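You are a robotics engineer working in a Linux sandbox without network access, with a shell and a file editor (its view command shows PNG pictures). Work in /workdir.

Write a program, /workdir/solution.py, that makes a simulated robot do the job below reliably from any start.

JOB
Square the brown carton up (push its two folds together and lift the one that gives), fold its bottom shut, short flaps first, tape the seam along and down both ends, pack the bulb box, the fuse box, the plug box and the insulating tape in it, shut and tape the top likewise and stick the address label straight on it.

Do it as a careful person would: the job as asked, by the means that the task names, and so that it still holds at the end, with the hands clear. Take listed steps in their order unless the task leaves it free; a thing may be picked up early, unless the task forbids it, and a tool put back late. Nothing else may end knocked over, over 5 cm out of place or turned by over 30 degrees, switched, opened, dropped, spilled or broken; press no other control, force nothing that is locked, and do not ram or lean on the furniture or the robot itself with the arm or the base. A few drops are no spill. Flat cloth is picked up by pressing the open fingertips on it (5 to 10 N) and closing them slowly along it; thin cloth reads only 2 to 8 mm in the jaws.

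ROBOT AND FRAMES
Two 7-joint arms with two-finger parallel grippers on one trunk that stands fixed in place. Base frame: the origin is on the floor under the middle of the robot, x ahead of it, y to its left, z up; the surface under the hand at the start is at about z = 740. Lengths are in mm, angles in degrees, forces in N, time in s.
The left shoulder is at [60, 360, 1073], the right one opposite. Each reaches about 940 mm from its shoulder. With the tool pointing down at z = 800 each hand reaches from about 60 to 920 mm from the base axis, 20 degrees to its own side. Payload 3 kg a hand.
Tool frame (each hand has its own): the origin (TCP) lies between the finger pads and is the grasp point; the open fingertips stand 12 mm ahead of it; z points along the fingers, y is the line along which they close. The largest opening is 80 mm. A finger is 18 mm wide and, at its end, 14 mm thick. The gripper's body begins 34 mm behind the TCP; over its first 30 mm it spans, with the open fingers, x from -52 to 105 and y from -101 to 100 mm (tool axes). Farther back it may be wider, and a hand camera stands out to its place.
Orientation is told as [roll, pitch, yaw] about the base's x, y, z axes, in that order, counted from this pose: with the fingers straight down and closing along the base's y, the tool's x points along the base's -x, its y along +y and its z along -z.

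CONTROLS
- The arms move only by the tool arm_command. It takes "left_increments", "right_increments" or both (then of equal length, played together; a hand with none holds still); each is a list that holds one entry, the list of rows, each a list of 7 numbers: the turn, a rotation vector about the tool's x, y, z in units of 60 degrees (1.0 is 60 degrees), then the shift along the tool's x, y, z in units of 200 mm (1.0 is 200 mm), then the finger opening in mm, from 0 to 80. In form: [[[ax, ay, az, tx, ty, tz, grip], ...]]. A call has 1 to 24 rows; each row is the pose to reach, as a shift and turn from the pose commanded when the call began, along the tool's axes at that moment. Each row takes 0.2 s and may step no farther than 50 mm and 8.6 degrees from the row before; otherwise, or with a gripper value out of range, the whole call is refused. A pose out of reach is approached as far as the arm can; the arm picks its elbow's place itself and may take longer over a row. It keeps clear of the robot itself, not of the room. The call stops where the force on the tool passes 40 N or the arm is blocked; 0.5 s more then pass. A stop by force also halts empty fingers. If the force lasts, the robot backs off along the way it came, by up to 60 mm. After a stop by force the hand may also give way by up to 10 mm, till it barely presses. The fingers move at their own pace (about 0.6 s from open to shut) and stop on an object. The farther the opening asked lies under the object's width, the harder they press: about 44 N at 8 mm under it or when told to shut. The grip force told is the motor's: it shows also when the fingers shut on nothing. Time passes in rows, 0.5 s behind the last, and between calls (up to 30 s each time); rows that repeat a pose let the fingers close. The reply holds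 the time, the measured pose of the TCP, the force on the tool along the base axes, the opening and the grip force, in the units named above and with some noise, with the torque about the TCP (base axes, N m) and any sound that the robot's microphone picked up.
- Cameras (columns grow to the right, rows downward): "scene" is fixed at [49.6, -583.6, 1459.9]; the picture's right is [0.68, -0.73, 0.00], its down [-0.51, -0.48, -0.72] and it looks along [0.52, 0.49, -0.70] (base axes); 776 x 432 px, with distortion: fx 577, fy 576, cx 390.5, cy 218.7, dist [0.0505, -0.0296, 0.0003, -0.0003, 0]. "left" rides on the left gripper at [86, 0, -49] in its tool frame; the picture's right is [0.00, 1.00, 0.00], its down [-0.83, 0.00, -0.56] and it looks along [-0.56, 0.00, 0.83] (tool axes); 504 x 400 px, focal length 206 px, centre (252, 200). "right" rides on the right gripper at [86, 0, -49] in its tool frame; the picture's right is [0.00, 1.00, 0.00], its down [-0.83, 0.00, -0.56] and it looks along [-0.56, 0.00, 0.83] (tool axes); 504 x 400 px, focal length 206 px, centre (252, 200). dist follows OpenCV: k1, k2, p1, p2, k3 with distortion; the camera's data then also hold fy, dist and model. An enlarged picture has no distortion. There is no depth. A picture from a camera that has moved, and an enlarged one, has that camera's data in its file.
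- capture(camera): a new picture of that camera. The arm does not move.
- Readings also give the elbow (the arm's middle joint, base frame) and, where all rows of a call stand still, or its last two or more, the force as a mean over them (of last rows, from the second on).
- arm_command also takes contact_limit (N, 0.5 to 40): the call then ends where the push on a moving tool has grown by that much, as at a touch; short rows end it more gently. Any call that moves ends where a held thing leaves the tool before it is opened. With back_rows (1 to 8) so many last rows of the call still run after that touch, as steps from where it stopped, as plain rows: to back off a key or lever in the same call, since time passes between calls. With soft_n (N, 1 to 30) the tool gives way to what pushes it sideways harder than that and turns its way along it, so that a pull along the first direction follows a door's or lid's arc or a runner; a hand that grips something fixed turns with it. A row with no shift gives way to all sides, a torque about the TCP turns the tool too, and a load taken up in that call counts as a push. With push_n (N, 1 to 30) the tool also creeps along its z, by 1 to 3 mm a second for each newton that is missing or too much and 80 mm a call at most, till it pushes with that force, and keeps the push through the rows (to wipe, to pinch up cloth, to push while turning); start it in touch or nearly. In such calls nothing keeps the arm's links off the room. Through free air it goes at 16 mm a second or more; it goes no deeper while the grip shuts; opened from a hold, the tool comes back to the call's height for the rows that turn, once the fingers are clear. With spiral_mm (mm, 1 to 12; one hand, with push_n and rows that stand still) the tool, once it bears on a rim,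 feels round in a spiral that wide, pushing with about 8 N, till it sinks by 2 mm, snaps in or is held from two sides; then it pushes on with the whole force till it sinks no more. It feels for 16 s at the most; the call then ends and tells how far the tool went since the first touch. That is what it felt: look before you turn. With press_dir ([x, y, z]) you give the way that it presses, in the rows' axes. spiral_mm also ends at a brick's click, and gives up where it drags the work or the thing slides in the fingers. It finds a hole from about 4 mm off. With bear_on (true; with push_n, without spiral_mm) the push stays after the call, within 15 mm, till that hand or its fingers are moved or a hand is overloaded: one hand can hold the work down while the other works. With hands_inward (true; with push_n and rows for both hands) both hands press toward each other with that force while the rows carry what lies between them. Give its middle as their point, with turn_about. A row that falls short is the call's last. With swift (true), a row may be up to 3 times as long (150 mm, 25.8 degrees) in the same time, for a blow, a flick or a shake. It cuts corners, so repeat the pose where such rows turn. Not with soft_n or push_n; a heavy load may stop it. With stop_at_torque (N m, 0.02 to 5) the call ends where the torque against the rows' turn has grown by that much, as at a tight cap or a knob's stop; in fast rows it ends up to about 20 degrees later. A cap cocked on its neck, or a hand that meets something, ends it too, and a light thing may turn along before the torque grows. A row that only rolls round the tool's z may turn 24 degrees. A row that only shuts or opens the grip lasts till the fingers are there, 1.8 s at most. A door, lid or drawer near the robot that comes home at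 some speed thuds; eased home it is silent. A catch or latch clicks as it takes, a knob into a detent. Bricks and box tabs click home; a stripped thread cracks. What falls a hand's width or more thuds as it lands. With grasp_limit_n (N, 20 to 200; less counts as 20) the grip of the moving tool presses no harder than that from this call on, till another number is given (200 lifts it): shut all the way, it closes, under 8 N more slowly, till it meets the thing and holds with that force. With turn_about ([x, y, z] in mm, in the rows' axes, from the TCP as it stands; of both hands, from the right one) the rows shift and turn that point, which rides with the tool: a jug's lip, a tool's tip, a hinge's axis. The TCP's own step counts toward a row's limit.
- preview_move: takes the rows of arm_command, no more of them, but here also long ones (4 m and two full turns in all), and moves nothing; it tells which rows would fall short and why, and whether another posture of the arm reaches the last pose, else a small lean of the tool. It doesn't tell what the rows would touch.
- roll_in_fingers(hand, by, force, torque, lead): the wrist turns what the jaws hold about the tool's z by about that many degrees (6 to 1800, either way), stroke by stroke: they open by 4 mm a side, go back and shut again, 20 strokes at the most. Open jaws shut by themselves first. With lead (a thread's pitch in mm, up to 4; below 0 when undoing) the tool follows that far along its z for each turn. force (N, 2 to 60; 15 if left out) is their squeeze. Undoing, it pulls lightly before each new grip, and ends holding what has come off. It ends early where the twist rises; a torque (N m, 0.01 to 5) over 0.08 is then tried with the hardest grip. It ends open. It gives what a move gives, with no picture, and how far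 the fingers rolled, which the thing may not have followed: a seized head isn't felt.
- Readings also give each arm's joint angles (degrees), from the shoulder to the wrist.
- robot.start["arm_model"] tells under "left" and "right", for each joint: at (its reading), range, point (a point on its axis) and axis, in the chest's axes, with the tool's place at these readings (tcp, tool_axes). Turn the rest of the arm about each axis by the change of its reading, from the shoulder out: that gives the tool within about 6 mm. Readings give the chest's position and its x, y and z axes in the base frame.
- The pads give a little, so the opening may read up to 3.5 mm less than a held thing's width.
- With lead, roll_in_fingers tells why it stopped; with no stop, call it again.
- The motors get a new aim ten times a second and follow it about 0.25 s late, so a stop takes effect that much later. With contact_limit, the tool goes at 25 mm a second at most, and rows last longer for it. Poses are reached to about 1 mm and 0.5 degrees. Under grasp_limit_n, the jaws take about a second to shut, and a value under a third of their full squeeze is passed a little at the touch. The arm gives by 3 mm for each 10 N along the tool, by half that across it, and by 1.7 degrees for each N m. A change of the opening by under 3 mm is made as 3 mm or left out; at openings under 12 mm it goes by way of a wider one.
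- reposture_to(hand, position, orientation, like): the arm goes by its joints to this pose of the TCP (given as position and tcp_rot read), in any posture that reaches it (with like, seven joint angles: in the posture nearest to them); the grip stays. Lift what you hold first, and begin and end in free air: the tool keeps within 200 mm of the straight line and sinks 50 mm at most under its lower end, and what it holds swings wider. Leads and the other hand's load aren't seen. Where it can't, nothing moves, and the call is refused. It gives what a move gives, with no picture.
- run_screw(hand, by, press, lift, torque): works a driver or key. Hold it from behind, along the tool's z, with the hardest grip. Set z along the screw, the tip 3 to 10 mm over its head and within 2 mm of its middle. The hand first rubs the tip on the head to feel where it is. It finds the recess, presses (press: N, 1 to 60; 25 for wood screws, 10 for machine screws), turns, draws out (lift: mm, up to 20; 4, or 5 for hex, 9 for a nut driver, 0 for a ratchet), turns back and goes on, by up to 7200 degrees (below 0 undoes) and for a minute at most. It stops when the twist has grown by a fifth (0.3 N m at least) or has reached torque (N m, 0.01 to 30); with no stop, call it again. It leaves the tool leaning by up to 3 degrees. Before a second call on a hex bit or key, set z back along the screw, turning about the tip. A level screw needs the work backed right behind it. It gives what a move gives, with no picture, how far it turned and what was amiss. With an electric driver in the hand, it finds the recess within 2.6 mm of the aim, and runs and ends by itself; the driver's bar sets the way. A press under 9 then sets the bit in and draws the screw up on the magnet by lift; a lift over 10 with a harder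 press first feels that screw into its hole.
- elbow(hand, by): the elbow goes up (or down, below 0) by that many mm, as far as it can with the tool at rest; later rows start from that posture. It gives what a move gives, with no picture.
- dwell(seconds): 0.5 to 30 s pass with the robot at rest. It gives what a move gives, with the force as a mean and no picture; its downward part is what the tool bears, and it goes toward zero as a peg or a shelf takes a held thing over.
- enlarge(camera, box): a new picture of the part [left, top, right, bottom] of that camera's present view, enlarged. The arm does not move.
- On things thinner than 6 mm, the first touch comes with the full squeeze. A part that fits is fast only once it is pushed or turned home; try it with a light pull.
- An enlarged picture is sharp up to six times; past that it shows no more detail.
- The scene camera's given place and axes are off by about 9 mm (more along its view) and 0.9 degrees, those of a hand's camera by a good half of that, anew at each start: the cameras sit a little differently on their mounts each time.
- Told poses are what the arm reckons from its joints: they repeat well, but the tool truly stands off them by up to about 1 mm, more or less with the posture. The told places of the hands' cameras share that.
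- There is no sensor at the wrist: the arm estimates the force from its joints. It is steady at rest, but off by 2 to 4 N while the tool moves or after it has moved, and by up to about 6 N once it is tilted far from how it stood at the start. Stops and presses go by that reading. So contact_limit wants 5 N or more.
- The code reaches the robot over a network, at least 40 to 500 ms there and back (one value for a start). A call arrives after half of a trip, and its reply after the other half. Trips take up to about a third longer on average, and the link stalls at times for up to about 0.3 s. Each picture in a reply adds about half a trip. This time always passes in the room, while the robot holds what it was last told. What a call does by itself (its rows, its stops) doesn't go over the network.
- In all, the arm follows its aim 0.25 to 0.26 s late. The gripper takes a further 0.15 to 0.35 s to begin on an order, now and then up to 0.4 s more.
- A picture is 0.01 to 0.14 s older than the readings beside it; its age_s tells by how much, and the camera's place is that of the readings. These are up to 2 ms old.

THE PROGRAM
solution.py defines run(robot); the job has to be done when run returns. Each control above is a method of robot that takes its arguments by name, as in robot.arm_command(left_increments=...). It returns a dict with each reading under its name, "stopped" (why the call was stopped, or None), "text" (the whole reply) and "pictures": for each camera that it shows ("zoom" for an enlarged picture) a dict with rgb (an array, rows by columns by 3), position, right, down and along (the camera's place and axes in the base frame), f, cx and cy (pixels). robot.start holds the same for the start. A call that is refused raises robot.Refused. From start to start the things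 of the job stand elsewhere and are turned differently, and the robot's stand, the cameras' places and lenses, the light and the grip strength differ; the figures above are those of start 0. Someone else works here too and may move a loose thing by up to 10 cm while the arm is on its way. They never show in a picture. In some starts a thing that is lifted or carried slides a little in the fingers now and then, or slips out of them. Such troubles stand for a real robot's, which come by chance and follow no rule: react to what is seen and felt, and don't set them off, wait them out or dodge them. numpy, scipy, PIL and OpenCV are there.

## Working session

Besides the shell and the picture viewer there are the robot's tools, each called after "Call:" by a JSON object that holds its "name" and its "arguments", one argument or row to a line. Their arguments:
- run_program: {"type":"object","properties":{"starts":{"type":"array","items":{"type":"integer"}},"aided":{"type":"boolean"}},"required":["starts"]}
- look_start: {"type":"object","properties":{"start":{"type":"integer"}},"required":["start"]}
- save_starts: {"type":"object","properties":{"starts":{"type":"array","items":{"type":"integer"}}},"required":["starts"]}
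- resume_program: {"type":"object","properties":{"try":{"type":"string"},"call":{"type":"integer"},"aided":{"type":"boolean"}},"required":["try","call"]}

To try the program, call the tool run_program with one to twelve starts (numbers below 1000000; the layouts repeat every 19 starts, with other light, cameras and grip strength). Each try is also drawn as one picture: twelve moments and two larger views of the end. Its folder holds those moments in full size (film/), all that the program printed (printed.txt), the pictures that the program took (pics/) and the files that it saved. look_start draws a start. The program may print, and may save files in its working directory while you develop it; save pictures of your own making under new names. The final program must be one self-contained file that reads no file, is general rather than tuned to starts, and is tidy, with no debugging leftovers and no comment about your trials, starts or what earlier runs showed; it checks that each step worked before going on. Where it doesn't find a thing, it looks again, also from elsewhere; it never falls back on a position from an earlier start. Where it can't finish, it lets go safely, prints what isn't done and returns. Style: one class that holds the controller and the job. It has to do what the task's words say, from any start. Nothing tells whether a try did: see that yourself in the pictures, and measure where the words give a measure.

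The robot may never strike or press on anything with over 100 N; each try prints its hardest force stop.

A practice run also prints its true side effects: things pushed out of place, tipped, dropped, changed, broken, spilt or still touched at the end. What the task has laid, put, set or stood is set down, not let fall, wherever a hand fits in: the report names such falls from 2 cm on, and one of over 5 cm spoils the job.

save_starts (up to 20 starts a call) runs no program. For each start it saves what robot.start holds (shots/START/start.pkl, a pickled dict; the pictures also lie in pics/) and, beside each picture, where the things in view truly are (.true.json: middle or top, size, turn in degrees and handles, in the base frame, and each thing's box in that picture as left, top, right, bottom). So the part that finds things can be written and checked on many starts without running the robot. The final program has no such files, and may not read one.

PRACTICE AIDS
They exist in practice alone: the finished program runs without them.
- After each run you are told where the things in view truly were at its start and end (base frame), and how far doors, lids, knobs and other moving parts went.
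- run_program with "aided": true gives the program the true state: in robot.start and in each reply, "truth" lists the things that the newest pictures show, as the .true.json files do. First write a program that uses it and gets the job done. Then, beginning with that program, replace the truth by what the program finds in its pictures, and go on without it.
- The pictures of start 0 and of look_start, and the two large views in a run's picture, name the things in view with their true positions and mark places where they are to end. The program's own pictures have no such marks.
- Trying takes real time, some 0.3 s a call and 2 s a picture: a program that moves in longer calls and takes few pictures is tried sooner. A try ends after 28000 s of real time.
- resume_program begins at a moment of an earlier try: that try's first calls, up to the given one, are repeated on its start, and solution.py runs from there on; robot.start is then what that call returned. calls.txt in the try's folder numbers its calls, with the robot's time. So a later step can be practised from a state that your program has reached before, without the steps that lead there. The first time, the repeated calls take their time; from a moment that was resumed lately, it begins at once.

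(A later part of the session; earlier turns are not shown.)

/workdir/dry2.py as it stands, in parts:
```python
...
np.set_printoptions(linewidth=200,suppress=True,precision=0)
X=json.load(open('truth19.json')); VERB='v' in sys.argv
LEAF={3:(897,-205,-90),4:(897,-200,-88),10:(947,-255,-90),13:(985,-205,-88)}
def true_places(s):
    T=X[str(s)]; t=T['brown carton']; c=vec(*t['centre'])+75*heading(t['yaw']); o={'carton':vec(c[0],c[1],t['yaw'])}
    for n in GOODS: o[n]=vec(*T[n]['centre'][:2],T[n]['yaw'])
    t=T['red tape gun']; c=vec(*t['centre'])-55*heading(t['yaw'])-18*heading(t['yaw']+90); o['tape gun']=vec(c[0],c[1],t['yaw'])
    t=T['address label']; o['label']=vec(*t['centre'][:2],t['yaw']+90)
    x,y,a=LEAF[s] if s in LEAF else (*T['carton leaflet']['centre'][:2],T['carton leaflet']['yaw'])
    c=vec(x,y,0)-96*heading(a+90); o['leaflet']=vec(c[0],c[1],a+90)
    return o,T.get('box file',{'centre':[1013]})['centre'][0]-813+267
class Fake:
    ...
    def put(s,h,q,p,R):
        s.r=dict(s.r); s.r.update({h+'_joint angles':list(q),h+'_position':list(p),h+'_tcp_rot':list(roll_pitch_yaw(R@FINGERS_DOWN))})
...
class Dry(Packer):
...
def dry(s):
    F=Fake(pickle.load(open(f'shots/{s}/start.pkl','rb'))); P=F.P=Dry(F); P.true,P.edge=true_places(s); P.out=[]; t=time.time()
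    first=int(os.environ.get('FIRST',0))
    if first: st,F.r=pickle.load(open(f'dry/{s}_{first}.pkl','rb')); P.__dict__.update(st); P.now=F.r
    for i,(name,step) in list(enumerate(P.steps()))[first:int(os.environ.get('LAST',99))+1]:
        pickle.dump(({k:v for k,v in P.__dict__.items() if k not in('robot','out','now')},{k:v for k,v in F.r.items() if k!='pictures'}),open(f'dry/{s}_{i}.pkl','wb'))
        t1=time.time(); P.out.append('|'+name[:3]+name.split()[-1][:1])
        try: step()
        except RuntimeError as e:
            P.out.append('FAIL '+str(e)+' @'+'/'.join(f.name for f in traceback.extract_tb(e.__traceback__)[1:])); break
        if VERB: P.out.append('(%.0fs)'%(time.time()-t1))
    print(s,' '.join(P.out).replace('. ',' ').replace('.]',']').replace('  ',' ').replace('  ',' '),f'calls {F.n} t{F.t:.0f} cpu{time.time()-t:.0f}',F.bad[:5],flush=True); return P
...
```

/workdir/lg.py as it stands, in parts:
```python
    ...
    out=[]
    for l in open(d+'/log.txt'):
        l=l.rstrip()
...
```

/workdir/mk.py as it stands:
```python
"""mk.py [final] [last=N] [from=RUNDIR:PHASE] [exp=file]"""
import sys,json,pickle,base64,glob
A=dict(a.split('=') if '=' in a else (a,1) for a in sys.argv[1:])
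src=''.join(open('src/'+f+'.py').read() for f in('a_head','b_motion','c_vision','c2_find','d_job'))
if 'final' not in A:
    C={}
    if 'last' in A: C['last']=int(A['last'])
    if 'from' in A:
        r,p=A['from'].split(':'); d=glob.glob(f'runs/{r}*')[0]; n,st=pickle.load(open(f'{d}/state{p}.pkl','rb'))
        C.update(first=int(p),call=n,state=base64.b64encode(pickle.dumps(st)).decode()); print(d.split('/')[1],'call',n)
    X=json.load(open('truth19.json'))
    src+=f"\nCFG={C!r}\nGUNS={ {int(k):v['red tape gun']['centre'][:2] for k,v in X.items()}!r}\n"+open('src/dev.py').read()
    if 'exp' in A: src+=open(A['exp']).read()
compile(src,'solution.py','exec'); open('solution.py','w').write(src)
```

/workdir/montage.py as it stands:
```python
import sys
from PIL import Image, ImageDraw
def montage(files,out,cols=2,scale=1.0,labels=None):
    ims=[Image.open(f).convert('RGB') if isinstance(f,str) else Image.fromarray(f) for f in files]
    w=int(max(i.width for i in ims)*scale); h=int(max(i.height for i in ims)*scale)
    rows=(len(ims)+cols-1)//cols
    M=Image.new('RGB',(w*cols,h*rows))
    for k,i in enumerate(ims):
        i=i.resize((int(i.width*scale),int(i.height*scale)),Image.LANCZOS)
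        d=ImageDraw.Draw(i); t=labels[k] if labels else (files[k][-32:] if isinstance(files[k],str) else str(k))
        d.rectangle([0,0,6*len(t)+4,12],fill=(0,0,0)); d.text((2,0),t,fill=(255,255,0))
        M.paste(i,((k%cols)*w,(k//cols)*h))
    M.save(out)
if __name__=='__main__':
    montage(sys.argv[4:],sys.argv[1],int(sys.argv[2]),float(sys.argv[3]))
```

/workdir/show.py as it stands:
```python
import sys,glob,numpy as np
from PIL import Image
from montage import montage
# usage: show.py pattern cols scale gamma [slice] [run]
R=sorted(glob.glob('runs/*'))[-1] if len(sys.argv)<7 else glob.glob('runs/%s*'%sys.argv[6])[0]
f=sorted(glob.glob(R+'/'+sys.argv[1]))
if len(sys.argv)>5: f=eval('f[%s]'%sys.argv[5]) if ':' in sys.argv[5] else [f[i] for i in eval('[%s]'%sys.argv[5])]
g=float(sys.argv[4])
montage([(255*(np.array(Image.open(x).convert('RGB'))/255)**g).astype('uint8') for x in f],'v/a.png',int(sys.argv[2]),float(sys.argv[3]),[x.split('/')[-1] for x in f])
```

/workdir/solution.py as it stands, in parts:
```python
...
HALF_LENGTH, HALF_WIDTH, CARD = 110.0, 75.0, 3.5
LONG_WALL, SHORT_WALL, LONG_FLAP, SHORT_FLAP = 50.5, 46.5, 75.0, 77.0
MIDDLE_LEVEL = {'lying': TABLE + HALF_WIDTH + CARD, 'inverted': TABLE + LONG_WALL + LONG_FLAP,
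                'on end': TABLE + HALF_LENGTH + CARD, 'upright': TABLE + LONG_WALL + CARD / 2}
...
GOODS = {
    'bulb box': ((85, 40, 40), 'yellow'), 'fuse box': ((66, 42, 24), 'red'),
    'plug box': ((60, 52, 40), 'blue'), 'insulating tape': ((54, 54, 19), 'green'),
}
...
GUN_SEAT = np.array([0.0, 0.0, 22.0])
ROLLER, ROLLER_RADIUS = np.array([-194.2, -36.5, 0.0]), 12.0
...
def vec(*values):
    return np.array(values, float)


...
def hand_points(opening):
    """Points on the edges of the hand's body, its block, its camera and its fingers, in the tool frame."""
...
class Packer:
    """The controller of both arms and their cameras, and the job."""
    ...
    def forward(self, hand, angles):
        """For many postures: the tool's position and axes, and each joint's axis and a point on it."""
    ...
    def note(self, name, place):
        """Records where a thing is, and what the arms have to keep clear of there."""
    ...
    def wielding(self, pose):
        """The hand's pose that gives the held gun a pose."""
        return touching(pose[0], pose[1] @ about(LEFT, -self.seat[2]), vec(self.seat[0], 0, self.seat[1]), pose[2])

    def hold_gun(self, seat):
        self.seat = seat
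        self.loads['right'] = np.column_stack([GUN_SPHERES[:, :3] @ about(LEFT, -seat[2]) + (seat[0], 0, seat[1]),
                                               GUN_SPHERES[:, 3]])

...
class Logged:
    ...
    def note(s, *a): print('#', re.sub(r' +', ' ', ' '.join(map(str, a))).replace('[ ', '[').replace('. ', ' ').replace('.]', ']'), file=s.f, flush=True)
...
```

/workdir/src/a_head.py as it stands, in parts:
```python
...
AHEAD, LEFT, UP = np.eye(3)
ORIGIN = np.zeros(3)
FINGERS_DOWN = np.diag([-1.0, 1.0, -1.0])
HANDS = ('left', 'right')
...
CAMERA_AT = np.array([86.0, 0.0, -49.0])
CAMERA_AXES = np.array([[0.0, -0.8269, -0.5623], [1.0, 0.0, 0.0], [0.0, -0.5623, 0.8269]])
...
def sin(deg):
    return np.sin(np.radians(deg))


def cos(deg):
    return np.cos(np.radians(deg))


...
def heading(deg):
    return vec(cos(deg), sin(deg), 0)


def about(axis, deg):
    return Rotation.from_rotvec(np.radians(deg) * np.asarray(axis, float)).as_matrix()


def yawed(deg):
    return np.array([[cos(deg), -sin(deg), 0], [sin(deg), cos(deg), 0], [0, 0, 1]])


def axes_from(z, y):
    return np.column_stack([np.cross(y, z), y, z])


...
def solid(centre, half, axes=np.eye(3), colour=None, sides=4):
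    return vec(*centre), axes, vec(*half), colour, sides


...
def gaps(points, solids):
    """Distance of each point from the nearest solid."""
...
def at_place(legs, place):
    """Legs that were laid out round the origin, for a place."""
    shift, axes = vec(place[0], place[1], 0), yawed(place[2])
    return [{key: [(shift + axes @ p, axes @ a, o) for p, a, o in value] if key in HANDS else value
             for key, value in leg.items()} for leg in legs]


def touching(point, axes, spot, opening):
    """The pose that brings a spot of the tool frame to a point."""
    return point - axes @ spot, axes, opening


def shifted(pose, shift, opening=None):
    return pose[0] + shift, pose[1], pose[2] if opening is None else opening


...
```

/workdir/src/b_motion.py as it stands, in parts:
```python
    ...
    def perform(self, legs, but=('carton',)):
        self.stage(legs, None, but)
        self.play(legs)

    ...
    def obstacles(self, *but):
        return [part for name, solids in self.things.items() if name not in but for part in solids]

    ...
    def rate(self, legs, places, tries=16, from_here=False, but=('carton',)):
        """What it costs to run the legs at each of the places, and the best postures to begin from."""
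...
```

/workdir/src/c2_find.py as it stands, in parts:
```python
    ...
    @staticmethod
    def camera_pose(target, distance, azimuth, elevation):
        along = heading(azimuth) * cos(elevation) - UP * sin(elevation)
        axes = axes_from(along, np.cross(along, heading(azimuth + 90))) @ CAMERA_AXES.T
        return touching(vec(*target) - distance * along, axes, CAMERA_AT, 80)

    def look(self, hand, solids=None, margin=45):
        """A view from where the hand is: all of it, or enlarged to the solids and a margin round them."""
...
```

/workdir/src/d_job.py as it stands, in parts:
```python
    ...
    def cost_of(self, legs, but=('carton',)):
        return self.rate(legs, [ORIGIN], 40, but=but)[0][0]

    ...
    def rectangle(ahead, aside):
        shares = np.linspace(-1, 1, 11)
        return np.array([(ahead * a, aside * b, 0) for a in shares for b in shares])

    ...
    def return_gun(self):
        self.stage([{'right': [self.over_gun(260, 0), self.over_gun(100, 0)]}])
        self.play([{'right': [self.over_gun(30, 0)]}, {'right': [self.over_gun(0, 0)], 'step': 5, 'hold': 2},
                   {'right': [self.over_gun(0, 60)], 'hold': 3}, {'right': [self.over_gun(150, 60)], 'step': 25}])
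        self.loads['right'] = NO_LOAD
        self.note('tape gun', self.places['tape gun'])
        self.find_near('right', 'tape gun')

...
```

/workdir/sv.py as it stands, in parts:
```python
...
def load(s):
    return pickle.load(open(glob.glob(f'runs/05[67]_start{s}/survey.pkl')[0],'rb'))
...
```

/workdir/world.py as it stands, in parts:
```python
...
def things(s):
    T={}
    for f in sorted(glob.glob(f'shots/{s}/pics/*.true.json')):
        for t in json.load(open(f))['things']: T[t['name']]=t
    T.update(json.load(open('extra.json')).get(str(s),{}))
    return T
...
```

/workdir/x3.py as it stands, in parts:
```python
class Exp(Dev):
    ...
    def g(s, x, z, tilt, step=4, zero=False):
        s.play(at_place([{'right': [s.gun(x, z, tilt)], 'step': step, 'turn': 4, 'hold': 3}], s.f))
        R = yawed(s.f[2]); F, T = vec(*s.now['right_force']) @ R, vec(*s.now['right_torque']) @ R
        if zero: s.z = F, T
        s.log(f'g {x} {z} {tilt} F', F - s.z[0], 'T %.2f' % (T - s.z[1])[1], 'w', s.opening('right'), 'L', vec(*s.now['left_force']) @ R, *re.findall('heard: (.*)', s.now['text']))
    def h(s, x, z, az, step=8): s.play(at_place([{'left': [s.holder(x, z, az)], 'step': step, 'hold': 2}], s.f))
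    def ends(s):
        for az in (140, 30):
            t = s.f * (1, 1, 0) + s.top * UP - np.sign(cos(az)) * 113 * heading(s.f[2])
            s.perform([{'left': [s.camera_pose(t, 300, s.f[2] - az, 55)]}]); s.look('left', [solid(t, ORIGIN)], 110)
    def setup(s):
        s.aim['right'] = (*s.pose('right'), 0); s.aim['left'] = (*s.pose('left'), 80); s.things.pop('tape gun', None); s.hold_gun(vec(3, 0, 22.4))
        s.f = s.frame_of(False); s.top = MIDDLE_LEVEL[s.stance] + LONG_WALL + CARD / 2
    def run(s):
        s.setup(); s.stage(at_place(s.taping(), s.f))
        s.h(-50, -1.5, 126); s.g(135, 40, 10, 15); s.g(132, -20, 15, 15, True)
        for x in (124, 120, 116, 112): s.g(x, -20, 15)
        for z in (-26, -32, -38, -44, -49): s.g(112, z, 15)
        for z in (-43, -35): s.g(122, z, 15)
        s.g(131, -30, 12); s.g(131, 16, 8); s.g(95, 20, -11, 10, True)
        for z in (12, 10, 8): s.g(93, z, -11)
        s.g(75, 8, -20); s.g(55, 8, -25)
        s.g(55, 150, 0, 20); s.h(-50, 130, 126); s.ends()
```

Call:
{"name": "resume_program", "arguments": {
  "try": "066_start1",
  "call": 192,
  "aided": true
}}

```text
start 1: the program ran to its end; ended at 360 s after 6 calls; force stops 0; side effects: parcel back bottom is still touched; parcel front bottom is still touched; tape gun is still touched; picture: runs/068_start1/film.png
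truly, at the start (base frame, mm): brown carton middle [483.0, -180.0, 742.0], turned -90.0 degrees; bulb box middle [356.0, -7.0, 760.0], turned -16.0 degrees; brown carton inside top [438.0, -180.0, 818.0], turned -90.0 degrees; fuse box middle [368.0, 104.0, 752.0], turned -15.0 degrees; plug box middle [505.0, 132.0, 760.0], turned 32.0 degrees; insulating tape middle [505.0, -36.0, 749.0], turned -77.0 degrees; address label middle [608.0, 75.0, 815.0], turned -90.0 degrees; label feeder middle [634.0, 75.0, 777.0], turned -90.0 degrees; brown carton back wall middle [483.0, -330.0, 751.0], turned to 178.0 degrees (shut 90.0, open 0.0); brown carton back bottom flap middle [394.0, -330.0, 751.0], turned to 0.0 degrees (shut 90.0, open 0.0); brown carton left wall middle [483.0, -145.0, 748.0], turned to 2.0 degrees (shut 90.0, open 0.0); brown carton right wall middle [483.0, -365.0, 744.0], turned to 2.0 degrees (shut 90.0, open 0.0); brown carton front bottom flap middle [394.0, -180.0, 742.0], turned to 0.0 degrees (shut 90.0, open 0.0); brown carton back top flap middle [572.0, -330.0, 751.0], turned to 0.0 degrees (shut 90.0, open 0.0); brown carton left bottom flap middle [398.0, -145.0, 748.0], turned to 0.0 degrees (shut 90.0, open 0.0); brown carton right bottom flap middle [398.0, -365.0, 744.0], turned to -0.0 degrees (shut 90.0, open 0.0)
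truly, at the end (base frame, mm): brown carton middle [495.0, -154.0, 866.0], turned -160.0 degrees; bulb box middle [356.0, -7.0, 760.0], turned -16.0 degrees; brown carton inside top [522.0, -226.0, 911.0], turned -160.0 degrees; fuse box middle [368.0, 104.0, 752.0], turned -15.0 degrees; plug box middle [505.0, 132.0, 760.0], turned 32.0 degrees; address label middle [608.0, 75.0, 815.0], turned -90.0 degrees; brown carton right bottom flap middle [451.0, -254.0, 912.0], turned to 91.4 degrees (shut 90.0, open 0.0); brown carton back bottom flap middle [531.0, -264.0, 919.0], turned to 87.2 degrees (shut 90.0, open 0.0); brown carton front bottom flap middle [509.0, -190.0, 919.0], turned to 87.8 degrees (shut 90.0, open 0.0); red tape gun middle [720.0, -157.0, 1085.0], turned -159.0 degrees; brown carton right wall middle [415.0, -266.0, 866.0], turned to 88.0 degrees (shut 90.0, open 0.0); brown carton back wall middle [544.0, -300.0, 866.0], turned to 92.0 degrees (shut 90.0, open 0.0); brown carton left bottom flap middle [589.0, -200.0, 913.0], turned to 89.6 degrees (shut 90.0, open 0.0); brown carton right top flap middle [415.0, -266.0, 781.0], turned to -0.0 degrees (shut 90.0, open 0.0); brown carton back top flap middle [544.0, -300.0, 778.0], turned to 0.1 degrees (shut 90.0, open 0.0); carton leaflet middle [847.0, -255.0, 873.0], turned -90.0 degrees
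truly, parts that move: brown carton back wall turns from 90 (shut) to 0 (open) degrees: 178 at the start, 91.8 to 178 on the way, 92 at the end; brown carton back bottom flap turns from 90 (shut) to 0 (open) degrees: 0 at the start, 0 to 87.2 on the way, 87.2 at the end; brown carton left wall turns from 90 (shut) to 0 (open) degrees: 2 at the start, 2 to 88.2 on the way, 88 at the end; brown carton right wall turns from 90 (shut) to 0 (open) degrees: 2 at the start, 2 to 88.2 on the way, 88 at the end; brown carton front bottom flap turns from 90 (shut) to 0 (open) degrees: 0 at the start, 0 to 87.8 on the way, 87.8 at the end; brown carton back top flap turns from 90 (shut) to 0 (open) degrees: 0 at the start, 0 to 0.7 on the way, 0.1 at the end; brown carton left bottom flap turns from 90 (shut) to 0 (open) degrees: 0 at the start, 0 to 89.6 on the way, 89.6 at the end; brown carton right bottom flap turns from 90 (shut) to 0 (open) degrees: -0 at the start, -0 to 91.4 on the way, 91.4 at the end
CRASH AttributeError("'Exp' object has no attribute 'z'") run:1727/run:1756/g:1745
```

```bash
cd /workdir; sed -i 's/if zero: s.z = F, T/if zero or not hasattr(s, "z"): s.z = F, T/' x3.py; python3 mk.py from=064_start1:4 exp=x3.py; cat > smoke.py <<'E'
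"""smoke.py RUN CALL : runs solution.py (dev build) on a kinematic fake robot from the joint angles at that call"""
import sys,re,glob,os,pickle,json
from dry2 import *
d=glob.glob(f'runs/{sys.argv[1]}*')[0]; n=int(sys.argv[2]); lay=int(d.split('start')[1])%19
st=pickle.load(open(f'shots/{lay}/start.pkl','rb')); F=Fake(st); P0=Packer(F)
for l in open(d+'/log.txt'):
    if l[0]!='#' and int(l.split()[0])<=n:
        for h,q in re.findall(r'\|([lr]) \[.*?q\[([^]]*)\]',l):
            h='left' if h=='l' else 'right'; q=vec(*map(float,q.split())); p,R,_,_=P0.forward(h,q[None]); F.put(h,q,p[0],R[0])
T=json.load(open('truth19.json'))[str(lay)]; F.r['truth']=list(T.values()); F.start=F.r
pic=st['pictures']['left']
F.capture=lambda camera:dict(text='',pictures={camera:pic},truth=F.r['truth']); F.enlarge=lambda camera,box:dict(text='',pictures={'zoom':pic},truth=F.r['truth'])
G={}; exec(open('solution.py').read(),G); os.makedirs('/tmp/sm',exist_ok=True); os.chdir('/tmp/sm')
C=G.get('Exp',G['Dev'])
class S(C):
    def measure_carton(s,*a): return True
    def find_near(s,*a): return 0
    def measure_gun(s,*a): return True
P=F.P=S(F); P.run(); print('ok calls',F.n,'bad',F.bad)
E
python3 smoke.py 066 192 2>&1 | tail -4
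```

```text
064_start1 call 155
  File "<string>", line 1750, in ends
  File "<string>", line 398, in perform
  File "<string>", line 361, in stage
RuntimeError: no posture of the arms fits
```

```bash
cd /workdir; python3 - <<'E'
p='/workdir/src/c2_find.py'; s=open(p).read()
s=s.replace('''    def camera_pose(target, distance, azimuth, elevation):
        along = heading(azimuth) * cos(elevation) - UP * sin(elevation)
        axes = axes_from(along, np.cross(along, heading(azimuth + 90))) @ CAMERA_AXES.T
        return touching(vec(*target) - distance * along, axes, CAMERA_AT, 80)
''','''    def camera_pose(target, distance, azimuth, elevation, roll=0):
        along = heading(azimuth) * cos(elevation) - UP * sin(elevation)
        axes = axes_from(along, np.cross(along, heading(azimuth + 90))) @ yawed(roll) @ CAMERA_AXES.T
        return touching(vec(*target) - distance * along, axes, CAMERA_AT, 80)

    def face(self, target, distances, azimuths, elevations, hands=HANDS, **still):
        """Brings a camera to bear on a point, in the easiest of the ways given.  Gives its hand."""
        options = []
        for hand, distance, elevation, roll in itertools.product(hands, distances, elevations, (0, 90, -90, 180)):
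            legs = [{hand: [self.camera_pose(target * UP, distance, 0, elevation, roll)]}]
            places = [(*target[:2], azimuth) for azimuth in azimuths]
            options += [(cost + 0.005 * abs(roll), hand, at_place(legs, place))
                        for cost, place in zip(self.rate(legs, places, but=())[0], places)]
        options = [(cost + self.cost_of([dict(legs[0], **still)]), hand, legs)
                   for cost, hand, legs in sorted(options, key=lambda option: option[0])[:8]]
        _, hand, legs = min(options, key=lambda option: option[0])
        self.perform([dict(legs[0], **still)])
        return hand
''')
open(p,'w').write(s)
s=open('/workdir/x3.py').read()
s=s[:s.index("    def ends(s):")]+'''    def ends(s):
        for k in (1, -1):
            t = s.f * (1, 1, 0) + (s.top - 25) * UP + k * 113 * heading(s.f[2])
            h = s.face(t, (220, 280), s.f[2] + 90 + 90 * k + vec(-50, -25, 0, 25, 50), (45,)); s.look(h, [solid(t, ORIGIN)], 100)
'''+s[s.index("    def setup(s):"):].replace("s.h(-50, 130, 126); s.ends()","s.h(-50, 130, 126); s.places['tape gun'] = vec(459, -605, 9); s.return_gun(); s.ends()")
open('/workdir/x3.py','w').write(s)
E
python3 mk.py from=064_start1:4 exp=x3.py; python3 smoke.py 066 192 2>&1 | tail -4; grep repostu /tmp/sm/log.txt | tail -12 | sed 's/ F\[[^]]*\] T\[[^]]*\]//' | cut -c1-150
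```

```text
064_start1 call 155
ok calls 49 bad []
187 repostu t0   |r [626 -280 1223] [25 46 -52] w0.0 g0 q[-25 4 17 99 48 90 50]
188 repostu t0   |r [625 -381 1211] [32 20 -47] w0.0 g0 q[-24 -3 10 107 39 77 30]
189 repostu t0   |r [602 -484 1220] [29 -5 -42] w0.0 g0 q[-23 -10 3 115 29 63 10]
190 repostu t0   |r [566 -540 1155] [22 -15 -28] w0.0 g0 q[-22 -13 -3 126 26 53 -13]
191 repostu t0   |r [518 -581 1091] [12 -22 -11] w0.0 g0 q[-20 -15 -9 137 23 43 -36]
192 repostu t0   |r [462 -605 1030] [0 -22 9] w0.0 g0 q[-19 -17 -15 148 20 33 -58]
197 repostu t0   |r [687 -219 1043] [-10 -20 96] w60.0 g0 q[5 13 4 110 24 48 -100]
198 repostu t0   |r [681 -222 1016] [0 -11 150] w60.0 g0 q[-6 24 19 94 0 71 -138]
201 repostu t0   |r [642 -277 1032] [5 -17 114] w80.0 g0 q[-7 15 12 103 12 73 -115]
202 repostu t0   |r [602 -324 1052] [16 -22 76] w80.0 g0 q[-8 7 4 112 24 75 -92]
203 repostu t0   |r [513 -361 1009] [39 -6 35] w80.0 g0 q[-9 3 -3 125 29 81 -62]
204 repostu t0   |r [425 -371 985] [50 23 6] w80.0 g0 q[-11 -1 -10 138 35 88 -31]
```

Call:
{"name": "resume_program", "arguments": {
  "try": "066_start1",
  "call": 192,
  "aided": true
}}

```text
start 1: the program ran to its end; ended at 444 s after 51 calls; force stops 0; side effects: none; picture: runs/069_start1/film.png
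truly, at the start (base frame, mm): brown carton middle [483.0, -180.0, 742.0], turned -90.0 degrees; bulb box middle [356.0, -7.0, 760.0], turned -16.0 degrees; brown carton inside top [438.0, -180.0, 818.0], turned -90.0 degrees; fuse box middle [368.0, 104.0, 752.0], turned -15.0 degrees; plug box middle [505.0, 132.0, 760.0], turned 32.0 degrees; insulating tape middle [505.0, -36.0, 749.0], turned -77.0 degrees; address label middle [608.0, 75.0, 815.0], turned -90.0 degrees; label feeder middle [634.0, 75.0, 777.0], turned -90.0 degrees; brown carton back wall middle [483.0, -330.0, 751.0], turned to 178.0 degrees (shut 90.0, open 0.0); brown carton back bottom flap middle [394.0, -330.0, 751.0], turned to 0.0 degrees (shut 90.0, open 0.0); brown carton left wall middle [483.0, -145.0, 748.0], turned to 2.0 degrees (shut 90.0, open 0.0); brown carton right wall middle [483.0, -365.0, 744.0], turned to 2.0 degrees (shut 90.0, open 0.0); brown carton front bottom flap middle [394.0, -180.0, 742.0], turned to 0.0 degrees (shut 90.0, open 0.0); brown carton back top flap middle [572.0, -330.0, 751.0], turned to 0.0 degrees (shut 90.0, open 0.0); brown carton left bottom flap middle [398.0, -145.0, 748.0], turned to 0.0 degrees (shut 90.0, open 0.0); brown carton right bottom flap middle [398.0, -365.0, 744.0], turned to -0.0 degrees (shut 90.0, open 0.0)
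truly, at the end (base frame, mm): brown carton middle [495.0, -155.0, 866.0], turned -159.0 degrees; bulb box middle [356.0, -7.0, 760.0], turned -16.0 degrees; brown carton inside top [522.0, -226.0, 911.0], turned -159.0 degrees; fuse box middle [368.0, 104.0, 752.0], turned -15.0 degrees; plug box middle [505.0, 132.0, 760.0], turned 32.0 degrees; address label middle [608.0, 75.0, 815.0], turned -90.0 degrees; brown carton right bottom flap middle [451.0, -254.0, 912.0], turned to 91.4 degrees (shut 90.0, open 0.0); brown carton right wall middle [415.0, -267.0, 866.0], turned to 88.0 degrees (shut 90.0, open 0.0); brown carton back bottom flap middle [531.0, -264.0, 917.0], turned to 90.3 degrees (shut 90.0, open 0.0); brown carton back wall middle [544.0, -300.0, 866.0], turned to 92.0 degrees (shut 90.0, open 0.0); brown carton front bottom flap middle [508.0, -190.0, 917.0], turned to 90.3 degrees (shut 90.0, open 0.0); brown carton right top flap middle [415.0, -267.0, 782.0], turned to -0.0 degrees (shut 90.0, open 0.0); brown carton left bottom flap middle [588.0, -200.0, 913.0], turned to 90.0 degrees (shut 90.0, open 0.0); brown carton back top flap middle [544.0, -300.0, 778.0], turned to 0.8 degrees (shut 90.0, open 0.0); red tape gun middle [511.0, -580.0, 769.0], turned 9.0 degrees
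truly, parts that move: brown carton back wall turns from 90 (shut) to 0 (open) degrees: 178 at the start, 91.8 to 178 on the way, 92 at the end; brown carton back bottom flap turns from 90 (shut) to 0 (open) degrees: 0 at the start, 0 to 90.4 on the way, 90.3 at the end; brown carton left wall turns from 90 (shut) to 0 (open) degrees: 2 at the start, 2 to 88.2 on the way, 88 at the end; brown carton right wall turns from 90 (shut) to 0 (open) degrees: 2 at the start, 2 to 88.2 on the way, 88 at the end; brown carton front bottom flap turns from 90 (shut) to 0 (open) degrees: 0 at the start, 0 to 90.4 on the way, 90.3 at the end; brown carton back top flap turns from 90 (shut) to 0 (open) degrees: 0 at the start, 0 to 0.8 on the way, 0.8 at the end; brown carton left bottom flap turns from 90 (shut) to 0 (open) degrees: 0 at the start, 0 to 90.7 on the way, 90 at the end; brown carton right bottom flap turns from 90 (shut) to 0 (open) degrees: -0 at the start, -0 to 91.4 on the way, 91.4 at the end
```

```bash
cd /workdir; grep '^# g' runs/069_start1/log.txt | cut -c3-; python3 show.py 'pics/*zoom.png' 2 0.9 0.7 '-2:' 069
```

```text
g 135 40 10 F [0 0 0] T 0.00 w 22.0 L [1.2 0.9 6.1]
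g 132 -20 15 F [0 0 0] T 0.00 w 22.0 L [1.2 0.9 6 ]
g 124 -20 15 F [-1.4 -0.4 -1.1] T -0.04 w 22.0 L [1.3 0.8 6 ]
g 120 -20 15 F [2 -0.2 -1.4] T -0.45 w 22.0 L [1 1.2 6 ]
g 116 -20 15 F [3.6 -0.8 -1.1] T -0.63 w 22.1 L [0.6 1.3 5.9]
g 112 -20 15 F [2.7 1.3 -1.2] T -0.74 w 22.5 L [0.4 1.2 5.8] rip
g 112 -26 15 F [2.4 1.7 0.3] T -0.59 w 22.5 L [0.3 1 5.6]
g 112 -32 15 F [3.3 -0.8 0.6] T -0.61 w 22.5 L [0.3 1.1 5.7]
g 112 -38 15 F [0.7 1.6 -0.5] T -0.64 w 22.5 L [0.3 1 5.5]
g 112 -44 15 F [2.4 0.9 1.7] T -0.74 w 22.5 L [0.1 0.9 5.5]
g 112 -49 15 F [1.1 -0.8 0.5] T -0.56 w 22.5 L [1.3 -0.2 5.6]
g 122 -43 15 F [-3.9 -0.9 -0.9] T -0.31 w 22.1 L [1.3 0.1 5.5] snap
g 122 -35 15 F [-0.8 -0.1 -2.1] T -0.18 w 22.1 L [1.2 0.2 5.6]
g 131 -30 12 F [-1.4 0.9 -2 ] T 0.05 w 22.0 L [1.3 0.4 5.5]
g 131 16 8 F [-0.6 -0.3 -1.4] T -0.09 w 22.0 L [1.2 0.5 5.4]
g 95 20 -11 F [0 0 0] T 0.00 w 22.0 L [1.2 -0.2 4.2]
g 93 12 -11 F [-0.1 -0.1 12.7] T -0.05 w 22.0 L [1.4 -0.5 2.3] rip
g 93 10 -11 F [-0.8 -0 17.8] T 0.03 w 22.0 L [1.5 -0.5 2.1]
g 93 8 -11 F [-0.6 0.9 21.8] T -0.01 w 22.0 L [1.6 -0.6 2 ]
g 75 8 -20 F [2.3 0.8 12.9] T -0.51 w 22.5 L [1.2 0.4 2.4] rip
g 55 8 -25 F [3.2 0.9 10 ] T -0.67 w 22.5 L [1.2 0.5 2.5] rip
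g 55 150 0 F [-0.3 0.3 1.5] T 0.00 w 22.0 L [0.7 1.6 3.1] snap
```

View /workdir/v/a.png

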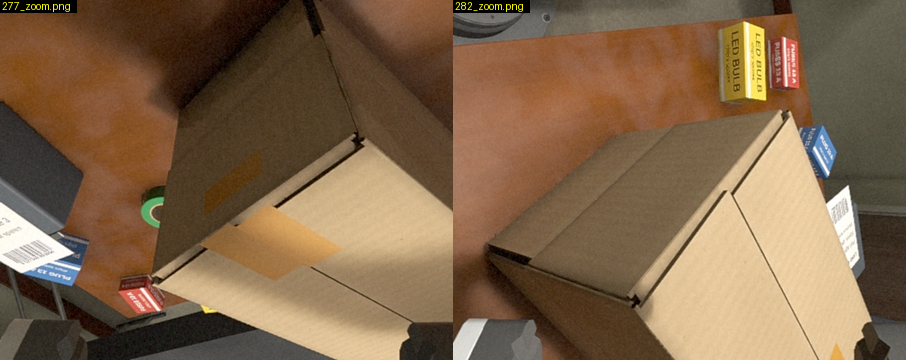

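```bash
cd /workdir; cat > /tmp/c.py <<'E'
import sys; sys.path.insert(0,'/workdir')
from dry2 import *
def legs(P,far,near):
    top = MIDDLE_LEVEL[P.stance] + LONG_WALL + CARD / 2
    def gun(x, z, tilt):
        along, aside = vec(-sin(tilt), 0, -cos(tilt)), vec(cos(tilt), 0, -sin(tilt))
        return P.wielding(touching(vec(x, 0, top + z), axes_from(np.cross(-along, aside), aside), ROLLER, 0))
    L=[gun(124,-40,far),gun(124,0,far),gun(110,12,0),gun(0,10,-20),gun(-110,10,-35),gun(-124,0,near),gun(-124,-40,near)]
    low=min((p+hand_points(22)@a.T)[:,2].min() for p,a,_ in L)
    return [{'right':L}],low
for s in eval(sys.argv[1]):
  F=Fake(pickle.load(open(f'shots/{s}/start.pkl','rb'))); P=F.P=Dry(F); P.true,P.edge=true_places(s)
  for n,p in P.true.items(): P.note(n,p)
  del P.things['tape gun']; P.hold_gun(GUN_SEAT); desk=P.edge-17; print(s,'desk',desk,P.places['leaflet'])
  for stance in('inverted','upright'):
    P.stance=stance
    if stance=='upright':
        for n in GOODS: del P.things[n]
    for far,near in((60,-85),):
      out=[]; L,low=legs(P,far,near)
      for psi in(-130,-115,-100,-85,-70,-55,-40,30,50,70,90):
        pl=np.array([(x,y,psi) for x in np.arange(desk+80,P.places['leaflet'][0]-90,30) for y in P.places['leaflet'][1]+np.arange(-250,151,50)])
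        c=P.rate(L,pl,40)[0]; out.append(f'{psi}:{c.min():.0f}@{pl[c.argmin()][0]:.0f},{pl[c.argmin()][1]:.0f}({(c<20).sum()})' if c.min()<100 else '')
      print(stance[:3],round(low),*out,flush=True)
E
python3 /tmp/c.py 1,13 > d0.txt & python3 /tmp/c.py 15,14 > d1.txt; wait; cat d0.txt d1.txt
```

```text
1 desk 300.0 [ 751. -255.    0.]
inv 827 -130:6@500,-505(3) -115:2@530,-505(14) -100:2@530,-355(19) -85:3@500,-255(21) -70:4@440,-155(9) -55:5@470,-205(4) -40:11@380,-105(1) 30:5@380,-505(1) 50:1@380,-355(5) 70:2@380,-455(9) 90:1@380,-355(12)
upr 754  -115:8@500,-505(3) -100:11@530,-405(2) -85:10@500,-255(2) -70:9@440,-155(3)     70:2@380,-455(9) 90:1@380,-355(12)
13 desk 450 [ 889. -208.    2.]
inv 827  -115:3@530,-458(4) -100:2@530,-358(14) -85:5@530,-208(14) -70:6@530,-58(5) -55:9@530,-158(2)     
upr 754   -100:11@530,-408(1)        
15 desk 250.0 [ 713. -277.   -2.]
inv 827 -130:4@480,-527(6) -115:2@570,-527(10) -100:6@570,-377(18) -85:2@510,-227(18) -70:4@420,-127(7) -55:7@450,-227(3)  30:4@330,-527(3) 50:1@330,-377(10) 70:1@330,-477(13) 90:1@330,-327(22)
upr 754  -115:9@510,-527(3) -100:19@480,-377(1) -85:8@510,-277(3)      70:1@330,-477(8) 90:1@330,-327(19)
14 desk 250.0 [ 701. -105.    0.]
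inv 827   -100:2@540,-355(12) -85:3@510,-255(13) -70:3@420,-105(17) -55:6@390,-5(15) -40:11@450,45(6)  50:1@330,-355(2) 70:1@330,-355(11) 90:1@330,-355(14)
upr 754   -100:12@480,-355(1) -85:10@480,-255(2) -70:8@450,-155(3) -55:10@390,-55(3)    70:1@330,-355(8) 90:1@330,-305(12)
```

```bash
cd /workdir; cat > t11.py <<'E'
from dry2 import *
def mk(P):
    top = MIDDLE_LEVEL[P.stance] + LONG_WALL + CARD / 2
    def gun(x, z, tilt):
        along, aside = vec(-sin(tilt), 0, -cos(tilt)), vec(cos(tilt), 0, -sin(tilt))
        return P.wielding(touching(vec(x, 0, top + z), axes_from(np.cross(-along, aside), aside), ROLLER, 0))
    def holder(x, z, azimuth,lean=28):
        axes = yawed(azimuth) @ about(LEFT, lean) @ yawed(180) @ FINGERS_DOWN
        return touching(vec(x, 0, top + z), axes, vec(9, 0, 12), 80)
    def opening(az,far=60,end=-20):
        return [{'left':[holder(-55,0,az)],'right':[gun(124,-40,far),gun(124,0,far),gun(100,12,-8),gun(55,10,-11)]},{'left':[shifted(holder(-90,110,az),0)]},{'right':[gun(end,10,-11)]}]
    def closing(az,near=-85):
        return [{'left':[holder(60,0,az)],'right':[gun(-60,10,-20),gun(-105,10,-30),gun(-124,0,near),gun(-124,-40,near)]}]
    return opening,closing
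def best(P,f,azs,pl):
    c=np.array([P.rate(f(az),pl,24)[0] for az in azs]); return c.min(0),np.array(azs)[c.argmin(0)]
if __name__=='__main__':
 for s in eval(sys.argv[1]):
  F=Fake(pickle.load(open(f'shots/{s}/start.pkl','rb'))); P=F.P=Dry(F); P.true,P.edge=true_places(s)
  for n,p in P.true.items(): P.note(n,p)
  del P.things['tape gun']; P.hold_gun(GUN_SEAT); desk=P.edge-17; print(s,'desk',desk,P.places['leaflet'])
  for stance in('inverted','upright'):
    P.stance=stance
    if stance=='upright':
        for n in GOODS: del P.things[n]
    op,cl=mk(P)
    pl=np.array([(x,y,psi) for x in np.arange(desk+80,P.places['leaflet'][0]-110,40) for y in P.places['leaflet'][1]+np.arange(-200,151,50) for psi in(-130,-110,-90,-70,-50)])
    pl=pl[gaps(np.array([P.rectangle(114,79)@yawed(p[2]).T+(p[0],p[1],750) for p in pl]),P.obstacles('carton')).min(1)>20]
    R={'oR':best(P,op,(145,180,215),pl),'cL':best(P,cl,(-140,-90,90,135),pl),'oL':best(P,op,(-35,35,145,215),pl+(0,0,180)),'cR':best(P,cl,(-90,-40,0,40,90),pl+(0,0,180))}
    print(stance[:3],{k:int((v[0]<25).sum()) for k,v in R.items()},len(pl))
    for a,b in(('oR','cL'),('oR','oL'),('oL','cR'),('cR','cL')):
        c=R[a][0]+R[b][0]; i=c.argmin()
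        if c[i]<100: print('   ',a,b,pl[i],round(R[a][0][i]),R[a][1][i],round(R[b][0][i]),R[b][1][i],'n',(c<40).sum(),flush=True)
E
time (python3 t11.py 1,13 > d0.txt & python3 t11.py 15,14 > d1.txt; wait; cat d0.txt d1.txt)
```

```text
1 desk 300.0 [ 751. -255.    0.]
inv {'oR': 0, 'cL': 0, 'oL': 0, 'cR': 97} 190
upr {'oR': 0, 'cL': 0, 'oL': 0, 'cR': 109} 248
13 desk 450 [ 889. -208.    2.]
inv {'oR': 0, 'cL': 0, 'oL': 0, 'cR': 47} 187
upr {'oR': 0, 'cL': 0, 'oL': 0, 'cR': 61} 225
15 desk 250.0 [ 713. -277.   -2.]
inv {'oR': 0, 'cL': 0, 'oL': 0, 'cR': 122} 211
upr {'oR': 0, 'cL': 0, 'oL': 0, 'cR': 102} 229
14 desk 250.0 [ 701. -105.    0.]
inv {'oR': 0, 'cL': 0, 'oL': 0, 'cR': 144} 210
upr {'oR': 0, 'cL': 0, 'oL': 0, 'cR': 111} 248
real	0m21.289s
user	0m38.184s
sys	0m0.613s
```

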